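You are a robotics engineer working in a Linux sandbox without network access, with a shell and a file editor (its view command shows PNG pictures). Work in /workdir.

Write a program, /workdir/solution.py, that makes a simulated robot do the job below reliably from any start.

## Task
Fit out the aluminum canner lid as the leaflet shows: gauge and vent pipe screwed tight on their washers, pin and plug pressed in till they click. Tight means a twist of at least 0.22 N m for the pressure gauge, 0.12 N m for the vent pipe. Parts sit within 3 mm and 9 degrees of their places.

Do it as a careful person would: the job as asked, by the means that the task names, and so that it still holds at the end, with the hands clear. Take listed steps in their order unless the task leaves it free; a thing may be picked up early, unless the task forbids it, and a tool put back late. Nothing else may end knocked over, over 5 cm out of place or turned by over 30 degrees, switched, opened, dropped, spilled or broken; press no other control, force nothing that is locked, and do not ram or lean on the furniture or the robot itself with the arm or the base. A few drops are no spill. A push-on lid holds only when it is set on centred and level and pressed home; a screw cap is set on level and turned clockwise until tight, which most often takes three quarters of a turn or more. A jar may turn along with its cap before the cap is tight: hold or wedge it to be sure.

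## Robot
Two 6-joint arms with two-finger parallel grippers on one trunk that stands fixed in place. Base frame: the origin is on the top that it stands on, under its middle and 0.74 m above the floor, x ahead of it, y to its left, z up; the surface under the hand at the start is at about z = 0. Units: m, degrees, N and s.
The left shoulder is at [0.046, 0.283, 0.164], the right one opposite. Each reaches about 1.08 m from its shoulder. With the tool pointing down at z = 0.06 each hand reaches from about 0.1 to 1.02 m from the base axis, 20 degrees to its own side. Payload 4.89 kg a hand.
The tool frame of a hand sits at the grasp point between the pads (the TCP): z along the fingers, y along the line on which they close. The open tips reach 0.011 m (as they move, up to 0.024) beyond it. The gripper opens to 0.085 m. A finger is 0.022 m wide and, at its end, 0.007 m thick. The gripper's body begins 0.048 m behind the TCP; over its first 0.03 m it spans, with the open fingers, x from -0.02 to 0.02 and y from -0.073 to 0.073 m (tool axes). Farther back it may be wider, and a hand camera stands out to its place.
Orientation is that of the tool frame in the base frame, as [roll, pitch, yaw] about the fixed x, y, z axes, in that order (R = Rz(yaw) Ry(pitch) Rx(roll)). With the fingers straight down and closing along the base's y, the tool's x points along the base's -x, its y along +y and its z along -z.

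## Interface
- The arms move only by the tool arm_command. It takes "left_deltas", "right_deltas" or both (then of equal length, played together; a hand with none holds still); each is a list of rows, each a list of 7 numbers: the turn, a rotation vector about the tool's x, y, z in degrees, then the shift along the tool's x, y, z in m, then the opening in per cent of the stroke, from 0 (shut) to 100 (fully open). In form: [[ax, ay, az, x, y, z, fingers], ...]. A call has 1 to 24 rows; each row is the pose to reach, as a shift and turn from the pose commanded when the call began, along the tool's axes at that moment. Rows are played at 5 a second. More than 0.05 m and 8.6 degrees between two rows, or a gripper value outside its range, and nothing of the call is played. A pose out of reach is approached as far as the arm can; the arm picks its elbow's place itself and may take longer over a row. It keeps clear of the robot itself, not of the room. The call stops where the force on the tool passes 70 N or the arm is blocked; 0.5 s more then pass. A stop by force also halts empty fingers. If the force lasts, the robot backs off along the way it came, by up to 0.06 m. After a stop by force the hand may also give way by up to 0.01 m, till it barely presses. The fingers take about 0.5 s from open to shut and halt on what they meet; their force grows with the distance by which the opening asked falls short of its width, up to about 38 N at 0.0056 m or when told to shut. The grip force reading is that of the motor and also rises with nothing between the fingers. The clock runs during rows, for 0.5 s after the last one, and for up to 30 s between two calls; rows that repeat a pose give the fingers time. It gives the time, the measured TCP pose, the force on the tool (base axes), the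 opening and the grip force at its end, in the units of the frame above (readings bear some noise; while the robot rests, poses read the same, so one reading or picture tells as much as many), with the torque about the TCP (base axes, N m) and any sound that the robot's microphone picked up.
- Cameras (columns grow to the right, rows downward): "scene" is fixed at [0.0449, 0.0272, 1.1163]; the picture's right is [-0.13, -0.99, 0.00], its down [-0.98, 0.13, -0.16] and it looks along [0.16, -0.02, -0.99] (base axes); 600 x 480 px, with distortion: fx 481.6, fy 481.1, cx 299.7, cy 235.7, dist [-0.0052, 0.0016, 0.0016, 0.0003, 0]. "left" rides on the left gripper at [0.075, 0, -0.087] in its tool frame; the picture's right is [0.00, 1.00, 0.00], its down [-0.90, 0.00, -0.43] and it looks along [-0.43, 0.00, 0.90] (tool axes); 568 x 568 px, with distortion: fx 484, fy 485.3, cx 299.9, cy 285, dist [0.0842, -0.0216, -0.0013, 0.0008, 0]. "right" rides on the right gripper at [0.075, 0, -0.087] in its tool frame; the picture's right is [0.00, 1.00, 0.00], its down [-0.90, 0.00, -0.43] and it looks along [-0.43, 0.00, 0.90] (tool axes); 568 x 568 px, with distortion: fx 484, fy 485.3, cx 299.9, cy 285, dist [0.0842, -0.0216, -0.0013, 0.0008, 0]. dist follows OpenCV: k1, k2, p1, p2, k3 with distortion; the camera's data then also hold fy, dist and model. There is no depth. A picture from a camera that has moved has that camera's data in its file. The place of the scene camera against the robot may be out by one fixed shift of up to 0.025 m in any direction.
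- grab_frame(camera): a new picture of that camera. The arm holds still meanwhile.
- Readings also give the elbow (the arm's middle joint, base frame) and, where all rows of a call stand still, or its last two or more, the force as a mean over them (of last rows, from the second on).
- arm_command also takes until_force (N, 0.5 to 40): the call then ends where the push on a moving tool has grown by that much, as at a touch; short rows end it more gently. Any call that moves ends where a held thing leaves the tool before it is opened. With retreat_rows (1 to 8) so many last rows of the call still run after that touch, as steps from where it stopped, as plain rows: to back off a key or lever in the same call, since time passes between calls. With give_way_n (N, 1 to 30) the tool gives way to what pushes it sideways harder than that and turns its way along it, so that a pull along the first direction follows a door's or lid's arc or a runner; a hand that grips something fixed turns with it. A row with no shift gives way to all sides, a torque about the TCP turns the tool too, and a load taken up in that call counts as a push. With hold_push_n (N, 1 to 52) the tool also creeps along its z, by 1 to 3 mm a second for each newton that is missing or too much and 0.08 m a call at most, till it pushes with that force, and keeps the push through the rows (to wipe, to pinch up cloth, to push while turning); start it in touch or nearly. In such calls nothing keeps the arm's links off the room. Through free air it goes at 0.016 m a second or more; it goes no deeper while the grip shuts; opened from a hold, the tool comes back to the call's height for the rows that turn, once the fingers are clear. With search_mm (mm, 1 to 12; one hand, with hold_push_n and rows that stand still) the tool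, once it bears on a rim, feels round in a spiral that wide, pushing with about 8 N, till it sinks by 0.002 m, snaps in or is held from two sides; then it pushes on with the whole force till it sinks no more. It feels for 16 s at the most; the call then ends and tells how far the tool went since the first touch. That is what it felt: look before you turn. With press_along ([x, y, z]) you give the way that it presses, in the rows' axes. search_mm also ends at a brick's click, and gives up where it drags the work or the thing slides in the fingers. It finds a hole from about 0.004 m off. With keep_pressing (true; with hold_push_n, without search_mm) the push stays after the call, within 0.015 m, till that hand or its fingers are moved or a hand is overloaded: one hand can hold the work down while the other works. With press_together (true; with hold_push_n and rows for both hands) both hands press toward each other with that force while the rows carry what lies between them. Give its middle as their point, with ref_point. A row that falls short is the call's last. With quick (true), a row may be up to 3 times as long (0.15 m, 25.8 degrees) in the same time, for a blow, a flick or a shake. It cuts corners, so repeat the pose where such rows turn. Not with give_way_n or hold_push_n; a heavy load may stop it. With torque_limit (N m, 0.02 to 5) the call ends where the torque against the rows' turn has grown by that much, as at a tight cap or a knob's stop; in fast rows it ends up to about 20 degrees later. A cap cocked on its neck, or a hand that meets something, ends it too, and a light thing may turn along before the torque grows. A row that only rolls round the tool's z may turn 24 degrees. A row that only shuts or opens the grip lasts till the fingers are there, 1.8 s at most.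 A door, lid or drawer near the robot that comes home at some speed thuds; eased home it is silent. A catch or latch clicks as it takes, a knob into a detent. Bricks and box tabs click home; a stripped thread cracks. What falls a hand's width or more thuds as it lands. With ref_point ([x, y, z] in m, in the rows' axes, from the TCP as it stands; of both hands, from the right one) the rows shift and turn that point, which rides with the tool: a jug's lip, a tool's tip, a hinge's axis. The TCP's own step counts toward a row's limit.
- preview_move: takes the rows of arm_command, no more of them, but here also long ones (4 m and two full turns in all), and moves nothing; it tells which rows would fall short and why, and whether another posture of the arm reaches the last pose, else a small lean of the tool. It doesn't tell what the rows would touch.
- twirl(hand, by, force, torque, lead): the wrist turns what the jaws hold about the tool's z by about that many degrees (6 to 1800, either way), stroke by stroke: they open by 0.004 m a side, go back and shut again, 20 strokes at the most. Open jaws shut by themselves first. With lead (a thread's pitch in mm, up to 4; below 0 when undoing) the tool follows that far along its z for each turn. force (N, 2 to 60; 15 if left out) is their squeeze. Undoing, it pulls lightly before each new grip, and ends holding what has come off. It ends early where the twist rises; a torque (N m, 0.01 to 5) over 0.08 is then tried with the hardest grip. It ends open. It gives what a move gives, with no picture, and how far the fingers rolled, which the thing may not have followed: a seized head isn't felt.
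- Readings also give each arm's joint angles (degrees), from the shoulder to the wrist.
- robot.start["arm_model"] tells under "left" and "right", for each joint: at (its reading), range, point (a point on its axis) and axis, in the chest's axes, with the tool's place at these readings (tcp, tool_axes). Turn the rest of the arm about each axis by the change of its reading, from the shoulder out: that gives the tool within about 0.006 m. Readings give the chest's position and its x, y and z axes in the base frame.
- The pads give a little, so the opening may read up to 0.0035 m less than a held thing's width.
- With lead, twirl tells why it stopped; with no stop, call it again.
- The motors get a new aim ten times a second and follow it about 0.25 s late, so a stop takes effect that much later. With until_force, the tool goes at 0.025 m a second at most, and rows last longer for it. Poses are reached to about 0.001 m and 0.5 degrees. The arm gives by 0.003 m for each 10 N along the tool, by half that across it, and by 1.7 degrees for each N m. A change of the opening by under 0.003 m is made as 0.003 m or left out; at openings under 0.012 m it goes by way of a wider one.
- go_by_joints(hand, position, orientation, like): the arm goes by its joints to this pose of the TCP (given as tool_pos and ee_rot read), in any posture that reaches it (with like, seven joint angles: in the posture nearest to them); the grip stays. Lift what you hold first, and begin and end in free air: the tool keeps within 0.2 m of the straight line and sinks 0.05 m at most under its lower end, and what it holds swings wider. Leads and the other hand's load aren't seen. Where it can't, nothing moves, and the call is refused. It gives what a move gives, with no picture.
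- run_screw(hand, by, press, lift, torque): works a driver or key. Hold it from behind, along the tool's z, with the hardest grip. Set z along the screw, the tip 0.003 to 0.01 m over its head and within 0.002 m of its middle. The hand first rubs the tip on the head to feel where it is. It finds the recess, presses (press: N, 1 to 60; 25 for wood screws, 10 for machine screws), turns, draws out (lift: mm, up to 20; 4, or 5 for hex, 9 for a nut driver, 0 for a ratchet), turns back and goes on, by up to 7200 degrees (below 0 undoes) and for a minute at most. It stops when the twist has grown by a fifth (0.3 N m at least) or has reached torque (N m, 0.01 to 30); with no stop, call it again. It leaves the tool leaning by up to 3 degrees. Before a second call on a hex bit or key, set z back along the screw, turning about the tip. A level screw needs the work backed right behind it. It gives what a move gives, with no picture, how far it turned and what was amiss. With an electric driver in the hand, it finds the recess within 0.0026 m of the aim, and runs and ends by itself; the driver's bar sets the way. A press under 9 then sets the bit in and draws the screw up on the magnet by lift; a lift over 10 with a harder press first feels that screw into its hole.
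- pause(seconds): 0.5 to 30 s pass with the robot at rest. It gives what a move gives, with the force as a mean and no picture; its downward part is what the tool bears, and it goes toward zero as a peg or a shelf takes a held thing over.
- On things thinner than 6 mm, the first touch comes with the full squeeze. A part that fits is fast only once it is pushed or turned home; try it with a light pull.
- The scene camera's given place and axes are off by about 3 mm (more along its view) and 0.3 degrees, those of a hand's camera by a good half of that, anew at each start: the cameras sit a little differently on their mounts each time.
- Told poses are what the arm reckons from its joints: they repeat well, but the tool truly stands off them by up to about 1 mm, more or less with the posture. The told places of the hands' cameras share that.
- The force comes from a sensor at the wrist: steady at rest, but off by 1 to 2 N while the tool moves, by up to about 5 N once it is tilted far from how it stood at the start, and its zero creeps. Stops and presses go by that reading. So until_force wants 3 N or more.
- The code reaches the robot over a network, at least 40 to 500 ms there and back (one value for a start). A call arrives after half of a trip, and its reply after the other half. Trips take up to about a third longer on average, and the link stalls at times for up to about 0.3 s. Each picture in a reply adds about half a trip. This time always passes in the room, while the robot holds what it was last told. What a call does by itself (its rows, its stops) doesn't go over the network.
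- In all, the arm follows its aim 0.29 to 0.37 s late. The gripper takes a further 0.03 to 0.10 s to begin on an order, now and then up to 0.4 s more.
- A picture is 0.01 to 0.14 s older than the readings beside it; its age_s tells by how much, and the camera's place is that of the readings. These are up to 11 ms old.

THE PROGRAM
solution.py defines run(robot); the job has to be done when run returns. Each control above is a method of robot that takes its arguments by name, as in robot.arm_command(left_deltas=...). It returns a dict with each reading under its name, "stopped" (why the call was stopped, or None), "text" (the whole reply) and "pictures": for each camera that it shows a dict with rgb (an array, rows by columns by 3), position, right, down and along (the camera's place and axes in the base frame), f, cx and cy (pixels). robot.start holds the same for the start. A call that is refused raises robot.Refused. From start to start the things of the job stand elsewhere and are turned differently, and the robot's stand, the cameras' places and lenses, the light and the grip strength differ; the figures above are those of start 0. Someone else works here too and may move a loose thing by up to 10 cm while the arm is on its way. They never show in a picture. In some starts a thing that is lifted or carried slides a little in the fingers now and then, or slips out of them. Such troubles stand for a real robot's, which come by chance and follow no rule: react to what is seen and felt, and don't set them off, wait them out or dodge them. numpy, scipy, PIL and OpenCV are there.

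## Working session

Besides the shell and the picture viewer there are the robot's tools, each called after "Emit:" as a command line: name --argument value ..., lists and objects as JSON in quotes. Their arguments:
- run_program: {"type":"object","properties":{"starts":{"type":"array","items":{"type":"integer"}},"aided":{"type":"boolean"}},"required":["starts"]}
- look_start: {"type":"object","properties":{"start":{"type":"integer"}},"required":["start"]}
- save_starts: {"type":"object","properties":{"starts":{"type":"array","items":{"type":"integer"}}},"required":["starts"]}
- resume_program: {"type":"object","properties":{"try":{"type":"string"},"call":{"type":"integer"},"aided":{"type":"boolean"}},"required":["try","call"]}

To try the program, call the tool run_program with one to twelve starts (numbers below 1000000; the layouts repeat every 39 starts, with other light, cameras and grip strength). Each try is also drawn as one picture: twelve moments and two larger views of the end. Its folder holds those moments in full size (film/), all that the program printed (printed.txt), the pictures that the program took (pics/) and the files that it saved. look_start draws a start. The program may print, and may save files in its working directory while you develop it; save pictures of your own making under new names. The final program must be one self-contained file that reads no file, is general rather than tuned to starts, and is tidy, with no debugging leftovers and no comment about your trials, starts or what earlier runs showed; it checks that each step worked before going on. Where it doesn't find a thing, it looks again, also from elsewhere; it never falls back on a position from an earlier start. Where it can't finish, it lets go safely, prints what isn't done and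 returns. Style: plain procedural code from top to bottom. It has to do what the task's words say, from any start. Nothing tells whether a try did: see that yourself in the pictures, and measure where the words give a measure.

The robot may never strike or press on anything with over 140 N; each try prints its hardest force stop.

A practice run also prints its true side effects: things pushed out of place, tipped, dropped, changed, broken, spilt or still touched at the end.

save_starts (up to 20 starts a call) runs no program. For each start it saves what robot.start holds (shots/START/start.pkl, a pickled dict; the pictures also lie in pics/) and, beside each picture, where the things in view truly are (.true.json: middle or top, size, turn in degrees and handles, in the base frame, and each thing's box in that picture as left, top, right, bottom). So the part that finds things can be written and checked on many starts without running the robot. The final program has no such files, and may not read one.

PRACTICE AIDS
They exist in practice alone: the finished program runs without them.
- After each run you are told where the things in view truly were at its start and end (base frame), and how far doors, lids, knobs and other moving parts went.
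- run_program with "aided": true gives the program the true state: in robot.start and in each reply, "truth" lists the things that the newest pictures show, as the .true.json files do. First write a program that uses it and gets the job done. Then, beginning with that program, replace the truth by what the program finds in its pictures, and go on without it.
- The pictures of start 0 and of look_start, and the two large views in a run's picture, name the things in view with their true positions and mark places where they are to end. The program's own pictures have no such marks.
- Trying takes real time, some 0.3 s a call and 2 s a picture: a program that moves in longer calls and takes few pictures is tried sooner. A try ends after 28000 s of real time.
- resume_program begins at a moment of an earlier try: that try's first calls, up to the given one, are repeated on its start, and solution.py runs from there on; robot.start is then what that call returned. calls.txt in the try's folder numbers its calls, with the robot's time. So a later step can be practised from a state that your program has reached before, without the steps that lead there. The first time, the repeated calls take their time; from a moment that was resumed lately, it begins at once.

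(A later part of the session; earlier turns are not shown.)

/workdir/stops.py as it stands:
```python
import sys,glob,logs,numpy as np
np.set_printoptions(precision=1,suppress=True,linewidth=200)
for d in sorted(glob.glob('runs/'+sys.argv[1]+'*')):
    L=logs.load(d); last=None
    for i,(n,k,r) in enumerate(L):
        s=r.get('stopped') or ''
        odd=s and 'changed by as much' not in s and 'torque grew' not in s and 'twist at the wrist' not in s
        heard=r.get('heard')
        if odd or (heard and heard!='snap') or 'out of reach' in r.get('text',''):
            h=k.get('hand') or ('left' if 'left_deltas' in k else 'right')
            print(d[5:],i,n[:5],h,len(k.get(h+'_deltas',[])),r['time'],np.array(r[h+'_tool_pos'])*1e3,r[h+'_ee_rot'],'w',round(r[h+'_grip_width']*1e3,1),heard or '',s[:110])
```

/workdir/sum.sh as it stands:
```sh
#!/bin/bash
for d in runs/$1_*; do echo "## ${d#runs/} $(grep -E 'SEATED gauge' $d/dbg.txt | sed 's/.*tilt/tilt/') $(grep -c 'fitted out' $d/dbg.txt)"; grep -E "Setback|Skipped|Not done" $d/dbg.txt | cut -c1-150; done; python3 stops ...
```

Emit:
run_program --starts '[109,111,114,115,79,84,85,110,112,113,116,82]' --aided true

```text
start 109: the program ran to its end; ended at 1064 s after 493 calls; force stops 0; side effects: none; picture: runs/038_start109/film.png
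truly, at the start (base frame, m): aluminum lid middle [0.367, -0.042, 0.016], turned -88.0 degrees; red washer middle [0.314, -0.317, 0.028], turned -81.0 degrees; blue washer middle [0.263, -0.326, 0.028], turned -81.0 degrees; weight regulator middle [0.47, -0.324, 0.024], turned -77.0 degrees; weight ring middle [0.424, 0.323, 0.005], turned -148.0 degrees; vent pipe middle [0.176, -0.165, 0.009], turned -113.0 degrees; lock pin middle [0.485, 0.177, 0.009], turned 69.0 degrees; safety plug middle [0.398, -0.275, 0.01], turned 142.0 degrees; leaflet middle [0.63, 0.057, 0.133], turned -90.0 degrees; fitting block middle [0.34, 0.2, 0.009], turned -90.0 degrees
truly, at the end (base frame, m): aluminum lid middle [0.366, -0.042, 0.016], turned -87.0 degrees; red washer middle [0.408, -0.04, 0.031], turned -114.0 degrees; weight regulator middle [0.318, -0.045, 0.072], turned -45.0 degrees; weight ring middle [0.318, -0.046, 0.058], turned 169.0 degrees; weight ring middle [0.318, -0.045, 0.068], turned -1.0 degrees; pressure gauge middle [0.408, -0.04, 0.063], turned -91.0 degrees; lock pin middle [0.358, 0.031, 0.031], turned 104.0 degrees; safety plug middle [0.366, -0.116, 0.032], turned 160.0 degrees

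start 111: the program ran to its end; ended at 1176 s after 526 calls; force stops 0; side effects: none; picture: runs/038_start111/film.png
truly, at the start (base frame, m): aluminum lid middle [0.349, -0.151, 0.016], turned 100.0 degrees; red washer middle [0.346, -0.443, 0.028], turned -110.0 degrees; blue washer middle [0.297, -0.425, 0.028], turned -110.0 degrees; weight regulator middle [0.189, -0.566, 0.024], turned 62.0 degrees; weight ring middle [0.343, 0.246, 0.005], turned -64.0 degrees; weight ring middle [0.564, 0.074, 0.005], turned 92.0 degrees; pressure gauge middle [0.196, 0.295, 0.012], turned -137.0 degrees; vent pipe middle [0.491, 0.199, 0.009], turned -120.0 degrees; lock pin middle [0.332, 0.165, 0.009], turned -34.0 degrees; safety plug middle [0.352, -0.557, 0.01], turned 152.0 degrees; leaflet middle [0.713, -0.081, 0.133], turned -91.0 degrees; fitting block middle [0.34, 0.1, 0.009], turned -90.0 degrees; washer block middle [0.297, -0.425, 0.013], turned -110.0 degrees
truly, at the end (base frame, m): aluminum lid middle [0.348, -0.152, 0.016], turned 99.0 degrees; red washer middle [0.306, -0.159, 0.031], turned -48.0 degrees; weight regulator middle [0.395, -0.144, 0.072], turned 128.0 degrees; weight ring middle [0.395, -0.144, 0.058], turned -105.0 degrees; weight ring middle [0.395, -0.145, 0.068], turned 55.0 degrees; pressure gauge middle [0.307, -0.159, 0.063], turned 87.0 degrees; lock pin middle [0.364, -0.224, 0.03], turned -37.0 degrees; safety plug middle [0.34, -0.078, 0.032], turned -124.0 degrees

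start 114: the program ran to its end; ended at 1007 s after 464 calls; force stops 0; side effects: none; picture: runs/038_start114/film.png
truly, at the start (base frame, m): aluminum lid middle [0.295, -0.042, 0.016], turned -172.0 degrees; red washer middle [0.387, -0.286, 0.028], turned -94.0 degrees; blue washer middle [0.336, -0.283, 0.028], turned -94.0 degrees; weight regulator middle [0.211, -0.318, 0.024], turned 0.0 degrees; weight ring middle [0.375, 0.31, 0.005], turned 0.0 degrees; weight ring middle [0.287, 0.349, 0.005], turned -70.0 degrees; pressure gauge middle [0.503, 0.325, 0.012], turned -16.0 degrees; vent pipe middle [0.245, 0.289, 0.009], turned -7.0 degrees; lock pin middle [0.162, 0.176, 0.009], turned -5.0 degrees; safety plug middle [0.357, -0.369, 0.01], turned -29.0 degrees; leaflet middle [0.637, -0.109, 0.133], turned -88.0 degrees; fitting block middle [0.34, 0.2, 0.009], turned -90.0 degrees; washer block middle [0.336, -0.283, 0.013], turned -94.0 degrees
truly, at the end (base frame, m): aluminum lid middle [0.292, -0.042, 0.016], turned -172.0 degrees; red washer middle [0.298, -0.083, 0.031], turned -124.0 degrees; weight regulator middle [0.285, 0.005, 0.072], turned 23.0 degrees; weight ring middle [0.284, 0.005, 0.068], turned -8.0 degrees; weight ring middle [0.285, 0.006, 0.058], turned -78.0 degrees; pressure gauge middle [0.298, -0.083, 0.063], turned -178.0 degrees; vent pipe middle [0.285, 0.005, 0.046], turned -135.0 degrees; lock pin middle [0.365, -0.028, 0.031], turned 68.0 degrees

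start 115: the program ran to its end; ended at 1236 s after 546 calls; force stops 0; side effects: none; picture: runs/038_start115/film.png
truly, at the start (base frame, m): aluminum lid middle [0.288, -0.079, 0.016], turned 87.0 degrees; red washer middle [0.327, -0.335, 0.028], turned -81.0 degrees; blue washer middle [0.276, -0.343, 0.028], turned -81.0 degrees; weight regulator middle [0.208, -0.458, 0.024], turned -28.0 degrees; weight ring middle [0.427, 0.31, 0.005], turned 56.0 degrees; weight ring middle [0.103, 0.308, 0.005], turned -130.0 degrees; pressure gauge middle [0.312, 0.319, 0.012], turned -143.0 degrees; vent pipe middle [0.134, 0.238, 0.009], turned 159.0 degrees; lock pin middle [0.32, 0.124, 0.009], turned 173.0 degrees; safety plug middle [0.245, -0.416, 0.01], turned -24.0 degrees; leaflet middle [0.59, -0.054, 0.133], turned -102.0 degrees; fitting block middle [0.29, 0.2, 0.009], turned -90.0 degrees
truly, at the end (base frame, m): aluminum lid middle [0.287, -0.08, 0.016], turned 87.0 degrees; red washer middle [0.245, -0.078, 0.031], turned -119.0 degrees; weight regulator middle [0.335, -0.083, 0.072], turned 59.0 degrees; weight ring middle [0.335, -0.084, 0.068], turned 8.0 degrees; weight ring middle [0.335, -0.083, 0.058], turned 33.0 degrees; pressure gauge middle [0.245, -0.078, 0.063], turned 82.0 degrees; vent pipe middle [0.335, -0.083, 0.046], turned -161.0 degrees; lock pin middle [0.287, -0.154, 0.03], turned -78.0 degrees; safety plug middle [0.294, -0.006, 0.031], turned -157.0 degrees

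start 79: the program ran to its end; ended at 1332 s after 559 calls; force stops 0; side effects: none; picture: runs/038_start79/film.png
truly, at the start (base frame, m): aluminum lid middle [0.347, -0.029, 0.016], turned 171.0 degrees; red washer middle [0.347, -0.312, 0.028], turned -61.0 degrees; blue washer middle [0.301, -0.337, 0.028], turned -61.0 degrees; weight regulator middle [0.212, -0.232, 0.024], turned 7.0 degrees; weight ring middle [0.176, 0.26, 0.005], turned -41.0 degrees; weight ring middle [0.538, 0.336, 0.005], turned -38.0 degrees; pressure gauge middle [0.284, 0.3, 0.012], turned -19.0 degrees; vent pipe middle [0.51, 0.206, 0.009], turned -30.0 degrees; lock pin middle [0.463, 0.196, 0.009], turned -65.0 degrees; safety plug middle [0.328, -0.471, 0.01], turned -159.0 degrees; leaflet middle [0.68, -0.051, 0.133], turned -85.0 degrees; fitting block middle [0.34, 0.2, 0.009], turned -90.0 degrees
truly, at the end (base frame, m): aluminum lid middle [0.345, -0.029, 0.016], turned 172.0 degrees; weight regulator middle [0.353, 0.018, 0.072], turned 29.0 degrees; weight ring middle [0.352, 0.018, 0.068], turned -80.0 degrees; pressure gauge middle [0.339, -0.071, 0.063], turned 164.0 degrees; lock pin middle [0.419, -0.036, 0.03], turned 63.0 degrees; safety plug middle [0.272, -0.015, 0.031], turned -72.0 degrees

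start 84: the program ran to its end; ended at 1436 s after 570 calls; force stops 0; side effects: none; picture: runs/038_start84/film.png
truly, at the start (base frame, m): aluminum lid middle [0.287, -0.066, 0.016], turned -1.0 degrees; red washer middle [0.276, -0.294, 0.028], turned -86.0 degrees; blue washer middle [0.224, -0.298, 0.028], turned -86.0 degrees; weight regulator middle [0.37, -0.34, 0.024], turned -17.0 degrees; weight ring middle [0.13, 0.296, 0.005], turned -27.0 degrees; weight ring middle [0.465, 0.328, 0.005], turned -126.0 degrees; vent pipe middle [0.376, 0.315, 0.009], turned 41.0 degrees; lock pin middle [0.488, 0.222, 0.009], turned 92.0 degrees; safety plug middle [0.289, -0.454, 0.01], turned -123.0 degrees; leaflet middle [0.65, 0.034, 0.133], turned -101.0 degrees
truly, at the end (base frame, m): aluminum lid middle [0.286, -0.065, 0.016], turned -1.0 degrees; red washer middle [0.286, -0.023, 0.031], turned -118.0 degrees; blue washer middle [0.285, -0.113, 0.031], turned -132.0 degrees; weight regulator middle [0.284, -0.112, 0.072], turned -15.0 degrees; weight ring middle [0.285, -0.112, 0.068], turned -165.0 degrees; weight ring middle [0.285, -0.112, 0.058], turned 166.0 degrees; pressure gauge middle [0.286, -0.023, 0.063], turned -7.0 degrees; vent pipe middle [0.285, -0.113, 0.046], turned 52.0 degrees; lock pin middle [0.212, -0.068, 0.03], turned 104.0 degrees; safety plug middle [0.36, -0.07, 0.032], turned -78.0 degrees

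start 85: the program ran to its end; ended at 1029 s after 486 calls; force stops 0; side effects: none; picture: runs/038_start85/film.png
truly, at the start (base frame, m): aluminum lid middle [0.325, -0.105, 0.016], turned 174.0 degrees; red washer middle [0.41, -0.451, 0.028], turned -102.0 degrees; blue washer middle [0.359, -0.44, 0.028], turned -102.0 degrees; weight regulator middle [0.38, -0.296, 0.024], turned 176.0 degrees; weight ring middle [0.313, 0.203, 0.005], turned 163.0 degrees; weight ring middle [0.35, 0.312, 0.005], turned 148.0 degrees; pressure gauge middle [0.473, 0.258, 0.012], turned 73.0 degrees; vent pipe middle [0.472, 0.116, 0.009], turned 44.0 degrees; lock pin middle [0.15, 0.257, 0.009], turned 158.0 degrees; safety plug middle [0.443, -0.322, 0.01], turned -165.0 degrees; leaflet middle [0.652, -0.143, 0.133], turned -93.0 degrees; fitting block middle [0.34, 0.1, 0.009], turned -90.0 degrees
truly, at the end (base frame, m): aluminum lid middle [0.323, -0.106, 0.016], turned 175.0 degrees; weight regulator middle [0.328, -0.057, 0.072], turned -175.0 degrees; weight ring middle [0.328, -0.057, 0.068], turned 143.0 degrees; weight ring middle [0.328, -0.057, 0.058], turned 128.0 degrees; pressure gauge middle [0.319, -0.147, 0.063], turned 170.0 degrees; lock pin middle [0.397, -0.109, 0.03], turned 70.0 degrees; safety plug middle [0.25, -0.095, 0.031], turned -155.0 degrees

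start 110: the program ran to its end; ended at 1019 s after 447 calls; force stops 0; side effects: none; picture: runs/038_start110/film.png
truly, at the start (base frame, m): aluminum lid middle [0.329, -0.167, 0.016], turned -172.0 degrees; red washer middle [0.472, -0.405, 0.028], turned -96.0 degrees; blue washer middle [0.42, -0.4, 0.028], turned -96.0 degrees; weight regulator middle [0.375, -0.482, 0.024], turned -56.0 degrees; weight ring middle [0.161, 0.2, 0.005], turned 134.0 degrees; weight ring middle [0.444, 0.267, 0.005], turned -132.0 degrees; pressure gauge middle [0.465, 0.2, 0.041], turned 175.0 degrees; vent pipe middle [0.212, 0.09, 0.009], turned -83.0 degrees; lock pin middle [0.2, 0.033, 0.009], turned 113.0 degrees; safety plug middle [0.542, -0.411, 0.01], turned -113.0 degrees; leaflet middle [0.662, -0.194, 0.133], turned -85.0 degrees; washer block middle [0.42, -0.4, 0.013], turned -96.0 degrees; fitting block middle [0.34, 0.1, 0.009], turned -90.0 degrees
truly, at the end (base frame, m): aluminum lid middle [0.328, -0.167, 0.016], turned -172.0 degrees; red washer middle [0.335, -0.208, 0.031], turned -59.0 degrees; blue washer middle [0.321, -0.119, 0.031], turned -48.0 degrees; weight regulator middle [0.321, -0.119, 0.072], turned -8.0 degrees; weight ring middle [0.32, -0.119, 0.068], turned 82.0 degrees; weight ring middle [0.32, -0.12, 0.058], turned 175.0 degrees; pressure gauge middle [0.334, -0.208, 0.063], turned -175.0 degrees; vent pipe middle [0.321, -0.119, 0.046], turned -119.0 degrees; lock pin middle [0.401, -0.152, 0.031], turned 67.0 degrees; safety plug middle [0.254, -0.173, 0.031], turned -10.0 degrees

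start 112: the program ran to its end; ended at 1187 s after 509 calls; force stops 0; side effects: none; picture: runs/038_start112/film.png
truly, at the start (base frame, m): aluminum lid middle [0.271, -0.047, 0.016], turned -155.0 degrees; red washer middle [0.468, -0.357, 0.028], turned -113.0 degrees; blue washer middle [0.42, -0.337, 0.028], turned -113.0 degrees; weight regulator middle [0.246, -0.384, 0.024], turned 23.0 degrees; weight ring middle [0.475, 0.354, 0.005], turned -108.0 degrees; pressure gauge middle [0.438, 0.344, 0.012], turned -13.0 degrees; lock pin middle [0.354, 0.283, 0.009], turned -112.0 degrees; safety plug middle [0.253, -0.297, 0.01], turned -161.0 degrees; leaflet middle [0.659, -0.11, 0.133], turned -99.0 degrees; washer block middle [0.42, -0.337, 0.013], turned -113.0 degrees; fitting block middle [0.34, 0.2, 0.009], turned -90.0 degrees
truly, at the end (base frame, m): aluminum lid middle [0.27, -0.048, 0.016], turned -154.0 degrees; red washer middle [0.288, -0.086, 0.031], turned -68.0 degrees; weight regulator middle [0.25, -0.005, 0.072], turned 48.0 degrees; weight ring middle [0.25, -0.005, 0.058], turned -160.0 degrees; weight ring middle [0.249, -0.005, 0.068], turned -158.0 degrees; pressure gauge middle [0.288, -0.085, 0.063], turned -161.0 degrees; lock pin middle [0.335, -0.012, 0.031], turned 26.0 degrees; safety plug middle [0.202, -0.077, 0.032], turned -165.0 degrees

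start 113: the program ran to its end; ended at 1286 s after 492 calls; force stops 0; side effects: none; picture: runs/038_start113/film.png
truly, at the start (base frame, m): aluminum lid middle [0.387, -0.063, 0.016], turned 88.0 degrees; red washer middle [0.347, -0.341, 0.028], turned -96.0 degrees; blue washer middle [0.295, -0.335, 0.028], turned -96.0 degrees; weight regulator middle [0.445, -0.433, 0.024], turned -88.0 degrees; weight ring middle [0.273, 0.296, 0.005], turned -121.0 degrees; weight ring middle [0.421, 0.299, 0.005], turned 48.0 degrees; pressure gauge middle [0.45, 0.173, 0.012], turned 17.0 degrees; vent pipe middle [0.194, 0.356, 0.009], turned -70.0 degrees; lock pin middle [0.344, 0.287, 0.009], turned -13.0 degrees; safety plug middle [0.293, -0.444, 0.01], turned -111.0 degrees; leaflet middle [0.685, -0.086, 0.133], turned -96.0 degrees; washer block middle [0.295, -0.335, 0.013], turned -96.0 degrees; fitting block middle [0.34, 0.2, 0.009], turned -90.0 degrees
truly, at the end (base frame, m): aluminum lid middle [0.385, -0.064, 0.016], turned 89.0 degrees; weight regulator middle [0.433, -0.065, 0.072], turned -46.0 degrees; weight ring middle [0.433, -0.065, 0.058], turned -153.0 degrees; weight ring middle [0.433, -0.065, 0.068], turned 1.0 degrees; pressure gauge middle [0.344, -0.063, 0.063], turned 86.0 degrees; lock pin middle [0.388, -0.138, 0.031], turned -49.0 degrees; safety plug middle [0.391, 0.01, 0.031], turned -52.0 degrees

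start 116: the program ran to its end; ended at 1523 s after 604 calls; force stops 0; side effects: none; picture: runs/038_start116/film.png
truly, at the start (base frame, m): aluminum lid middle [0.315, 0.023, 0.016], turned 17.0 degrees; red washer middle [0.47, -0.212, 0.028], turned -86.0 degrees; blue washer middle [0.418, -0.216, 0.028], turned -86.0 degrees; weight regulator middle [0.319, -0.308, 0.024], turned -20.0 degrees; weight ring middle [0.415, 0.363, 0.005], turned 70.0 degrees; weight ring middle [0.342, 0.359, 0.005], turned -54.0 degrees; pressure gauge middle [0.1, 0.197, 0.012], turned -69.0 degrees; vent pipe middle [0.178, 0.361, 0.009], turned -118.0 degrees; lock pin middle [0.339, 0.424, 0.009], turned -146.0 degrees; safety plug middle [0.336, -0.375, 0.01], turned 175.0 degrees; fitting block middle [0.34, 0.25, 0.009], turned -90.0 degrees; leaflet middle [0.692, 0.008, 0.133], turned -84.0 degrees; washer block middle [0.418, -0.216, 0.013], turned -86.0 degrees
truly, at the end (base frame, m): aluminum lid middle [0.315, 0.023, 0.016], turned 17.0 degrees; weight ring middle [0.329, -0.023, 0.068], turned -66.0 degrees

start 82: the program ran to its end; ended at 1368 s after 543 calls; force stops 0; side effects: none; picture: runs/038_start82/film.png
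truly, at the start (base frame, m): aluminum lid middle [0.324, 0.029, 0.016], turned 83.0 degrees; red washer middle [0.415, -0.234, 0.028], turned -94.0 degrees; blue washer middle [0.363, -0.23, 0.028], turned -94.0 degrees; weight ring middle [0.074, 0.293, 0.005], turned 156.0 degrees; pressure gauge middle [0.497, 0.287, 0.012], turned 128.0 degrees; vent pipe middle [0.318, 0.371, 0.009], turned -75.0 degrees; lock pin middle [0.143, 0.251, 0.009], turned 69.0 degrees; safety plug middle [0.224, -0.184, 0.01], turned 26.0 degrees; leaflet middle [0.685, 0.102, 0.133], turned -86.0 degrees; washer block middle [0.363, -0.23, 0.013], turned -94.0 degrees; fitting block middle [0.34, 0.3, 0.009], turned -90.0 degrees
truly, at the end (base frame, m): aluminum lid middle [0.323, 0.028, 0.016], turned 83.0 degrees; weight regulator middle [0.371, 0.021, 0.072], turned 124.0 degrees; weight ring middle [0.371, 0.022, 0.068], turned 8.0 degrees; weight ring middle [0.371, 0.022, 0.058], turned 98.0 degrees; pressure gauge middle [0.282, 0.033, 0.063], turned 79.0 degrees; lock pin middle [0.318, -0.046, 0.03], turned -64.0 degrees; safety plug middle [0.336, 0.101, 0.032], turned 40.0 degrees
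```

```bash
cd /workdir; ./sum.sh 038 | cut -c1-170; for d in runs/038_*; do echo -n "${d#runs/} "; grep -E "stroke" $d/dbg.txt | tail -1 | awk '{printf "%s ",$2}'; grep -E "tighten" $d/dbg.txt | awk '{printf "%s ",$2}'; grep -E 'SEATED gauge' $d/dbg.txt | sed 's/.*yaw/yaw/'; done
```

```text
## 038_start109 tilt 0 0 yaw -91.0 -88 1
Setback with the gauge: the fingers missed the gauge.
Setback with the gauge: the gauge has dropped.
## 038_start110 tilt 0 0 yaw -175.0 -172 1
## 038_start111 tilt 0 0 yaw 87.0 99 1
## 038_start112 tilt 0 0 yaw -161.0 -154 1
Setback with the blue washer: the blue washer has dropped.
## 038_start113 tilt 0 0 yaw 86.0 88 1
## 038_start114 tilt 0 0 yaw -178.0 -172 1
## 038_start115 tilt 0 0 yaw 82.0 87 1
Setback with the pin: the fingers missed the pin.
## 038_start116 tilt 0 0 yaw 12.0 17 1
Setback with the plug: the plug does not click.
Setback with the plug: the plug is no longer where it was.
## 038_start79 tilt 0 0 yaw 164.0 171 1
Setback with the blue washer: the blue washer has dropped.
Setback with the vent: the vent is no longer where it was.
## 038_start82 tilt 0 0 yaw 79.0 82 1
Setback with the pin: the pin has dropped.
## 038_start84 tilt 0 0 yaw -7.0 0 1
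Setback with the gauge: the gauge has dropped.
Setback with the ring 1: the fingers missed the ring 1.
## 038_start85 tilt 0 0 yaw 170.0 174 1
038_start109 242 arm_c right 6 589.1 [172.1 296.2  31. ] [-180.0, 40.1, -134.8] w 66.0  
038_start109 255 arm_c right 7 614.0 [175.8 299.3  77.2] [180.0, -40.0, 46.4] w 44.9  stopped in row 7 (right hand): the held thing left the tool; the commanded pose is n
038_start112 147 arm_c right 18 326.4 [ 382.7 -137.7  104.2] [-179.9, -0.1, -151.4] w 11.3 thud stopped in row 9 (right hand): the held thing left the tool; the commanded
038_start79 156 arm_c left 5 361.0 [353.3  17.9  78.4] [-179.9, 0.0, 141.4] w 10.4  stopped in row 5 (left hand): the held thing left the tool; the commanded pose is now 
038_start82 108 arm_c right 24 282.4 [176.4 200.8 176.8] [176.4, 10.5, -118.8] w 8.0 thud stopped in row 8 (right hand): the held thing left the tool; the commanded pose 
038_start82 451 arm_c left 7 1132.2 [ 101.8 -306.2   46.2] [179.9, 30.2, 75.1] w 19.5  
038_start84 247 arm_c left 24 674.1 [288.8 141.4 141.8] [144.5, -42.5, -160.2] w 45.1  stopped in row 24 (left hand): the held thing left the tool; the commanded pose is 
038_start109 1071 0.1 -0.02 0.03 0.1 0.06 0.1 0.13 0.22 0.2 0.38 yaw -91.0 -88
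038_start110 1075 0.1 0.14 0.17 0.19 0.21 0.25 0.22 0.33 yaw -175.0 -172
038_start111 1076 0.01 0.09 0.12 0.13 0.16 0.19 0.23 0.22 0.27 0.3 0.16 0.3 0.38 yaw 87.0 99
038_start112 1074 0.05 -0.05 0.02 0.05 0.18 0.23 0.18 0.27 0.28 0.34 yaw -161.0 -154
038_start113 1072 0.0 -0.01 0.12 0.05 0.17 0.24 0.15 0.14 0.31 yaw 86.0 88
038_start114 1076 0.07 0.17 0.17 0.19 0.14 0.23 0.26 0.27 0.32 yaw -178.0 -172
038_start115 1075 -0.03 0.08 -0.04 -0.03 0.16 0.05 0.28 0.28 0.37 yaw 82.0 87
038_start116 1073 0.05 0.1 0.14 0.16 0.19 0.22 0.23 0.27 0.3 0.33 yaw 12.0 17
038_start79 1075 0.05 0.16 0.06 0.11 0.14 0.22 0.23 0.26 0.3 0.32 yaw 164.0 171
038_start82 1071 0.05 -0.0 0.06 0.12 0.11 0.19 0.18 0.27 0.28 0.31 yaw 79.0 82
038_start84 1075 0.07 0.07 0.1 0.16 0.18 0.2 0.19 0.27 0.29 0.35 yaw -7.0 0
038_start85 1074 0.05 0.04 0.14 0.18 0.18 0.2 0.26 0.3 0.34 yaw 170.0 174
```

```bash
cd /workdir && wc -l src/*.py && cat src/l_seat.py
```

```text
   72 src/a_head.py
   65 src/b_kin.py
  103 src/c_clear.py
  174 src/d_move.py
   61 src/e_see.py
   88 src/f_lid.py
  247 src/g_fit.py
  187 src/h_world.py
  214 src/i_look.py
  186 src/j_hands.py
  284 src/k_take.py
  198 src/l_seat.py
   87 src/m_run.py
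 1966 total


# ---------------------------------------------------------------- seating the parts

# For each part: its hole, the part that it goes on, and in mm the height of its seat, how deep it goes
# from a first touch, and how far above the seat it may stop and still count as gone in.
SEATS = {"plug": ("plug", None, 30, 9, 7.5), "pin": ("pin", None, 30.5, 13, 10.5),
         "blue washer": ("vent", None, 30, 2, 0), "red washer": ("gauge", None, 30, 2, 0),
         "vent": ("vent", "blue washer", 33, 11, 6.5), "gauge": ("gauge", "red washer", 33, 11, 6.5),
         "regulator": ("vent", "vent", 49, 22, 13), "ring 1": ("vent", "regulator", 53, 43, 13), "ring 2": ("vent", "regulator", 63, 33, 8)}
TWISTS = {"vent": 0.22, "gauge": 0.39}
THREAD_PITCH, FEWEST_DEGREES = 1.0, 540


def seat_of(name):
    """A part's pose on the lid, in the lid's axes."""
    hole, _, height = SEATS[name][:3]
    return np.array([*LID_HOLES[hole][:2], height]) * MM, np.eye(3)


def seat_goals(name):
    """The poses in which a part may be set on. The gauge takes just over three turns, and is to end facing the vent."""
    position, axes = compose(cell["lid"], seat_of(name))
    return [(position, axes @ turn("z", yaw)) for yaw in ([6] if name == "gauge" else YAWS)]


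def find_lid():
    """Measures anew where the lid is, from one side after the other."""
    views, hands = [], [cell["holder"]] if cell["held"] else HANDS
    for distance in (0.38, 0.45, 0.42, 0.5):
        views.append(look_at(cell["lid"][0] + LID_TOP * UP, views[-1:], distance, hands))
        pose, marks = see_lid(views[-1], cell["lid"][0], 0.22)
        print('  find_lid',list(marks),pose and (pose[0]-cell['lid'][0])*1e3) #D
        if pose:
            return set_lid(pose)
    raise Setback("the lid is not to be found")


def offset_seen(view, name):
    """How far off its seat a view shows a part, or None."""
    seat = compose(cell["lid"], seat_of(name))
    score, seen = see_seated([view], name, seat)
    print('  seen',name,round(score,2),(seen[0] - seat[0])*1e3); dbg(view,'seated '+name,seen) #D
    return seen[0] - seat[0] if score > 0.35 else None


def in_place(name):
    """Whether a washer lies in its recess or the regulator sits on the vent pipe, as seen from one of three sides."""
    find_lid()
    point, views = middle(name, compose(cell["lid"], seat_of(name))), []
    for _ in range(3):
        views.append(look_at(point, views, 0.25, without=[name, "vent", "ring 1", "ring 2"]))
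        offset = offset_seen(views[-1], name)
        if offset is not None and norm(offset) < (0.002 if "washer" in name else 0.006):
            return True
    return False


def aim_at_seat(name):
    """The tool pose that seats the held part, after a last look at the seat."""
    hand, hold, (_, under, _, depth, _) = cell["holder"], invert(cell["in hand"]), SEATS[name]
    views = []
    for _ in range(3):
        ease, goal = best_setting(name, hand, hold, width_of(hand), seat_goals(name))
        if ease == -np.inf:
            raise Setback(f"the {name} cannot be set in place with this grip")
        mark = np.r_[goal[0][:2], {"vent": 0.04, "regulator": 0.09}.get(under, 0.0295)]
        view = peek(shifted(compose(goal, hold), max(depth - 11, 0) * MM * UP), mark, views)
        views.append(view)
        if under in ("vent", "regulator"):
            offset = offset_seen(view, under)
        else:
            hole = hole_near(view, mark, 0.004)
            offset = None if hole is None or under and offset_seen(view, under) is None else hole - mark
        print('  offset',offset if offset is None else offset*1e3) #D
        # A ring darkens the view of the regulator's knob, which then only tells that it is there.
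        if offset is not None and under == "regulator" and norm(offset) < 0.006:
            return compose(goal, hold)
        if offset is not None and norm(offset) < 0.003:
            set_lid(shifted(cell["lid"], offset))
            return compose(shifted(goal, offset), hold)
        find_lid()
    if under and under != "vent":
        del cell["fitted"][under]
    raise Setback(f"the seat of the {name} is not to be seen")


def press_in(name, tool, depth, slack):
    """Presses the pin or the plug in till it clicks: as it is held, and then, if need be, with the shut finger tips."""
    hand = cell["holder"]
    push_down(hand, insert(tool, depth, slack, push=12), 45)
    glide(hand, (pose_of(hand)[0], tool[1]))
    let_go(hand)
    if not cell["clicked"]:
        top = place(cell["things"][name], points_of(name)[:, 2].max() * UP)
        tools = [(np.r_[seat_goals(name)[0][0][:2], top[2] + tip_reach(0) + 0.012], tool_axes(yaw)) for yaw in YAWS]
        tool = tools[ease_of(hand, tools, 0, support(top)).argmax()]
        cell["opening"][hand] = 0
        travel(hand, tool)
        free = force_on(hand)[2]
        approach(hand, shifted(tool, -0.022 * UP))
        push_down(hand, free, 58)
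        settle(hand, shifted(tool, 0.03 * UP), 0.01)
    if not cell["clicked"]:
        raise Setback(f"the {name} does not click")


def lay_washer(name, tool):
    """Lets a washer go just above its recess, with the tips clear of the rim, and looks that it lies in it."""
    hand = cell["holder"]
    travel(hand, shifted(tool, 0.025 * UP))
    settle(hand, shifted(tool, 0.012 * UP))
    glide(hand, shifted(tool, 0.0038 * UP), 0.002)
    rep(hand,'  over'); trh() #D
    let_go(hand)
    cell["things"][name] = compose(cell["lid"], seat_of(name))
    offset = offset_seen(snap(hand), name)
    if offset is None or norm(offset) > 0.002:
        raise Setback(f"the {name} does not lie in its recess")


def twist_on(hand):
    """The mean of some readings of the torque about the upright, since a tight grip chatters."""
    return float(np.mean([play(hand, [cell["aim"][hand]])[hand + "_ft_torque"][2] for _ in range(6)]))


def twirl_vent(hand):
    """Turns the vent pipe with the robot's own strokes; whether it got tight, and after how many degrees."""
    turned = 0
    for _ in range(3):
        reply = call("twirl", hand=hand, by=750, lead=THREAD_PITCH, force=20, torque=TWISTS["vent"])
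        cell["aim"][hand], cell["opening"][hand] = pose_of(hand), width_of(hand)
        turned += reply.get("fingers rolled", 0)
        rep(hand,'  twirl'); tr('vent pipe') #D
        if "torque asked for" in (reply["stopped"] or ""):
            return True, turned
    return False, turned


def turn_gauge(hand):
    """Like twirl_vent, but by half turns, since the dial needs a wider opening between strokes than twirl makes."""
    free, turned = twist_on(hand), 0
    for _ in range(12):
        start, roll = cell["aim"][hand], -joints_of(hand)[5] * mirror(hand)[1]
        if roll > 60:
            grip(hand, 0.072)
            play(hand, [rolled(start, -angle) for angle in (*range(18, 181, 18), 180)])
            grip(hand, cell["grip width"] - SQUEEZE)
            check_grip()
            start, roll = cell["aim"][hand], roll - 180
        angles = np.linspace(0, 150 - roll, int((150 - roll) / (7.6 if turned < 800 else 3.8)) + 2)[1:]
        reply = play(hand, [rolled(start, angle) for angle in angles], torque_limit=0.12)
        turned += -joints_of(hand)[5] * mirror(hand)[1] - roll
        rep(hand,f'  stroke {turned:.0f}') #D
        for step in range(10 if reply["stopped"] else 0):
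            play(hand, [rolled(cell["aim"][hand], 2)] * 2)
            twist = twist_on(hand) - free
            print('    tighten',round(twist,2)) #D
            if twist > TWISTS["gauge"] - 0.01 * step:
                return True, turned
    return False, turned


def screw_in(name, tool):
    """Grips the part anew over the middle of its hole and screws it tight. One that has not caught is lifted out again."""
    hand, turned = cell["holder"], 0
    grip(hand, cell["grip width"] + 0.01)
    settle(hand, shifted(tool, min(cell["aim"][hand][0][2] - tool[0][2], 0.004) * UP), 0.003)
    grip(hand, cell["grip width"] - SQUEEZE)
    if not still_held():
        raise Setback(f"the {name} does not stand in its hole")
    cell["grip width"] = width_of(hand)
    for _ in range(2):
        tight, degrees = (twirl_vent if name == "vent" else turn_gauge)(hand)
        turned += degrees
        if tight and turned > FEWEST_DEGREES:
            return let_go(hand)
        grip(hand, cell["grip width"] - SQUEEZE)
        if approach(hand, shifted(cell["aim"][hand], 0.016 * UP)) < 0.003:
            raise Setback(f"the {name} has not caught its thread")
    let_go(hand)
    raise Impasse(f"the {name} is stuck in its thread")


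def fit(name):
    """Brings one part to its place."""
    fetch(name)
    tool, (depth, slack) = aim_at_seat(name), np.array(SEATS[name][3:]) * MM
    if name in ("plug", "pin"):
        press_in(name, tool, depth, slack)
    elif "washer" in name:
        lay_washer(name, tool)
    elif name in SCREWING_GRIPS:
        insert(tool, depth, slack)
        screw_in(name, tool)
    else:
        insert(tool, depth, slack)
        let_go(cell["holder"])
```

```bash
cd /workdir && cat t43.py && ls && ls runs 2>/dev/null | tail -20
```

```text
import sys,glob,logs,numpy as np
for d in sys.argv[1:]:
    L=logs.load(glob.glob('runs/'+d)[0]); 
    idx=[i for i,(n,k,r) in enumerate(L) if 'torque grew' in (r.get('stopped') or '') and n=='arm_command']
    if not idx: continue
    i=idx[-1]; print(d)
    for j in range(i-1,i+14):
        n,k,r=L[j]
        if n!='arm_command': break
        h='left' if 'left_deltas' in k else 'right'
        T={t['name']:t for t in r.get('truth') or []}
        g=T.get('pressure gauge',{}); l=T.get('aluminum lid',{})
        print('  ',j,len(k[h+'_deltas']),'tool',r[h+'_ee_rot'][2],'g',g.get('yaw'),'lid',l.get('yaw'),np.round(np.array(l.get('centre',[0,0,0]))[:2]*1e3,1),'Tz',r[h+'_ft_torque'],'F',r[h+'_ft_force'],'w',r[h+'_grip_width'])
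        if r[h+'_grip_width']>0.03 and j>i: break
chk.py
crop.py
data.py
db.pkl
db.py
dcases.pkl
devkit.py
e1.py
e2.py
e3.py
e4.py
e4b.py
e5.py
e6.py
ed.py
gcases.pkl
icases.pkl
last.sh
lg.py
lib0.py
logs.py
mini.py
mk.sh
mock.py
mont.py
off.py
old
pe.py
pic.py
pics
postures.pkl
runs
sec.sh
shots
solution.py
src
st1.py
st2.py
st3.py
start0
stops.py
sum.sh
t1.py
t10.py
t11.py
t12.py
t13.py
t14.py
t15.py
t2.py
t20.py
t21.py
t22.py
t23.py
t24.py
t25.py
t26.py
t27.py
t28.py
t29.py
t3.py
t30.py
t31.py
t32.py
t33.py
t34.py
t35.py
t36.py
t37.py
t38.py
t39.py
t4.py
t40.py
t41.py
t42.py
t43.py
t44.py
t45.py
t46.py
t47.py
t48.py
t49.py
t5.py
t50.py
t51.py
t6.py
t7.py
t8.py
t9.py
tab.py
tab.txt
v
vcases.pkl
x0.py
x1.py
x2.py
x3.py
x4.py
x5.py
035_start24
035_start29
035_start30
035_start4
035_start5
035_start9
036_start2
037_start29
038_start109
038_start110
038_start111
038_start112
038_start113
038_start114
038_start115
038_start116
038_start79
038_start82
038_start84
038_start85
```

```bash
cd /workdir && for s in 109 110 111 112 113 114 115 116 79 82 84 85; do echo "== $s"; grep -E "stroke|tighten" runs/038_start$s/dbg.txt | awk '{ if ($0 ~ /tighten/) printf "%s ", $NF; else printf "\n  %s | ", substr($0,1,60) } END {print ""}' | tail -3; done; python3 t43.py 038_start111 | cut -c1-200 | head -40
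```

```text
== 109
    stroke 756 |#330 p [407.4 -40.6 102.4] F [-1.4 -2.3 -0.6]  | 
    stroke 935 |#334 p [408.5 -40.5 101.7] F [1.8 -0.6 0.0] Tz | 
    stroke 1071 |#339 p [407.6 -41.2 102.3] F [1.0 0.3 -0.5] T | 0.1 -0.02 0.03 0.1 0.06 0.1 0.13 0.22 0.2 0.38 
== 110
    stroke 759 |#295 p [334.1 -206.6 102.4] F [-1.5 3.8 1.0] T | 
    stroke 940 |#299 p [333.6 -207.6 101.8] F [-2.6 -2.4 0.1]  | 
    stroke 1075 |#304 p [333.8 -207.0 102.4] F [-0.3 -0.3 1.5] | 0.1 0.14 0.17 0.19 0.21 0.25 0.22 0.33 
== 111
    stroke 1030 |#346 p [307.4 -160.4 100.9] F [0.9 3.8 -0.7]  | 
    stroke 1074 |#350 p [307.5 -160.8 101.1] F [-0.6 0.6 -0.3] | 0.01 0.09 0.12 0.13 0.16 0.19 0.23 0.22 0.27 0.3 
    stroke 1076 |#421 p [307.2 -160.4 101.1] F [-0.2 0.3 -0.7] | 0.16 0.3 0.38 
== 112
    stroke 773 |#346 p [288.8 -85.5 101.2] F [1.8 3.1 0.5] Tz  | 
    stroke 953 |#350 p [288.4 -86.4 101.0] F [0.2 -3.7 -0.5] T | 
    stroke 1074 |#355 p [288.3 -85.1 101.7] F [-0.2 2.3 1.2] T | 0.05 -0.05 0.02 0.05 0.18 0.23 0.18 0.27 0.28 0.34 
== 113
    stroke 750 |#341 p [343.3 -63.7 101.5] F [-0.4 -5.5 1.1] T | 
    stroke 930 |#345 p [342.0 -63.6 100.9] F [-4.9 -3.9 0.3] T | 
    stroke 1072 |#350 p [343.8 -63.9 101.2] F [0.1 -1.2 0.4] T | 0.0 -0.01 0.12 0.05 0.17 0.24 0.15 0.14 0.31 
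== 114
    stroke 848 |#310 p [298.7 -84.2 100.4] F [-2.2 -8.1 0.0] T | 
    stroke 1028 |#315 p [298.0 -84.1 100.8] F [-4.1 -2.4 1.5]  | 
    stroke 1076 |#319 p [299.0 -83.0 100.5] F [-0.9 -0.2 0.5]  | 0.07 0.17 0.17 0.19 0.14 0.23 0.26 0.27 0.32 
== 115
    stroke 742 |#385 p [244.3 -79.0 100.8] F [-2.8 -4.8 0.6] T | 
    stroke 921 |#389 p [243.4 -78.7 100.7] F [-4.7 -4.5 -0.2]  | 
    stroke 1075 |#394 p [245.0 -78.0 100.7] F [-0.8 0.1 -0.2]  | -0.03 0.08 -0.04 -0.03 0.16 0.05 0.28 0.28 0.37 
== 116
    stroke 844 |#443 p [302.2 62.8 101.5] F [-4.3 -3.7 1.8] Tz | 
    stroke 1024 |#448 p [303.4 63.3 100.9] F [-0.7 -3.8 -0.9]  | 
    stroke 1073 |#452 p [303.5 63.3 101.8] F [-0.1 -1.2 1.9] T | 0.05 0.1 0.14 0.16 0.19 0.22 0.23 0.27 0.3 0.33 
== 79
    stroke 833 |#398 p [339.8 -71.4 100.7] F [-0.6 -4.2 0.9] T | 
    stroke 1013 |#403 p [338.9 -71.3 100.9] F [-6.5 -3.7 2.7]  | 
    stroke 1075 |#407 p [340.6 -70.5 101.4] F [-0.7 1.8 0.8] T | 0.05 0.16 0.06 0.11 0.14 0.22 0.23 0.26 0.3 0.32 
== 82
    stroke 730 |#334 p [281.6 33.1 101.0] F [-0.1 -0.6 0.0] Tz | 
    stroke 910 |#338 p [280.6 32.8 100.8] F [-4.1 -2.8 -0.2] T | 
    stroke 1071 |#343 p [281.8 33.0 101.3] F [-0.5 0.2 0.0] Tz | 0.05 -0.0 0.06 0.12 0.11 0.19 0.18 0.27 0.28 0.31 
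== 84
    stroke 832 |#339 p [286.0 -23.2 101.6] F [-0.4 1.3 1.1] Tz | 
    stroke 1013 |#344 p [286.9 -22.9 100.8] F [0.1 0.4 1.3] Tz | 
    stroke 1075 |#348 p [286.3 -23.5 101.9] F [0.5 0.6 1.1] Tz | 0.07 0.07 0.1 0.16 0.18 0.2 0.19 0.27 0.29 0.35 
== 85
    stroke 845 |#329 p [319.9 -148.0 101.0] F [0.8 -4.5 -0.5]  | 
    stroke 1025 |#334 p [319.1 -147.3 101.6] F [-2.8 -6.0 1.5] | 
    stroke 1074 |#338 p [321.1 -146.9 102.0] F [0.2 -1.8 -0.2] | 0.05 0.04 0.14 0.18 0.18 0.2 0.26 0.3 0.34 
038_start111
   420 1 tool 91.7 g 93.0 lid 100.0 [ 348. -152.] Tz [0.21, 0.08, 0.18] F [0.3, -0.9, -0.9] w 0.0232
   421 24 tool 90.3 g 91.0 lid 100.0 [ 348. -152.] Tz [-0.06, -0.06, -0.49] F [-0.2, 0.3, -0.7] w 0.0227
   422 2 tool 90.3 g 91.0 lid 100.0 [ 348. -152.] Tz [-0.2, -0.09, 0.37] F [-1.1, 1.3, 0.1] w 0.0227
   423 1 tool 90.0 g 90.0 lid 100.0 [ 348. -152.] Tz [-0.44, -0.2, 0.2] F [-0.3, 0.9, -0.9] w 0.0232
   424 1 tool 89.9 g 90.0 lid 100.0 [ 348. -152.] Tz [0.36, 0.12, 0.22] F [-0.8, 0.0, 0.6] w 0.0232
   425 1 tool 89.9 g 90.0 lid 100.0 [ 348. -152.] Tz [-0.47, -0.27, 0.15] F [0.0, 0.1, -0.8] w 0.0232
   426 1 tool 89.9 g 90.0 lid 100.0 [ 348. -152.] Tz [0.42, 0.2, 0.17] F [-0.8, 0.5, 1.2] w 0.0232
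   427 1 tool 89.9 g 90.0 lid 100.0 [ 348. -152.] Tz [-0.04, 0.01, 0.16] F [-1.3, 1.5, 1.0] w 0.0232
   428 1 tool 89.9 g 90.0 lid 100.0 [ 348. -152.] Tz [0.07, -0.02, 0.13] F [-1.4, 1.1, 1.2] w 0.0232
   429 2 tool 89.1 g 90.0 lid 100.0 [ 348. -152.] Tz [-0.19, -0.1, 0.66] F [0.3, -0.7, -1.0] w 0.0232
   430 1 tool 88.6 g 90.0 lid 100.0 [ 348. -152.] Tz [0.29, 0.2, 0.46] F [0.7, -1.3, -0.8] w 0.0232
   431 1 tool 88.4 g 89.0 lid 100.0 [ 348. -152.] Tz [-0.05, 0.06, 0.33] F [0.5, 0.0, -0.8] w 0.0232
   432 1 tool 88.3 g 89.0 lid 100.0 [ 348. -152.] Tz [-0.18, -0.09, 0.32] F [-1.8, 2.3, 0.4] w 0.0232
   433 1 tool 88.2 g 89.0 lid 100.0 [ 348. -152.] Tz [-0.28, -0.1, 0.21] F [0.2, 0.3, -0.8] w 0.0232
   434 1 tool 88.2 g 89.0 lid 100.0 [ 348. -152.] Tz [0.3, 0.23, 0.27] F [0.0, 0.3, -0.5] w 0.0232
```

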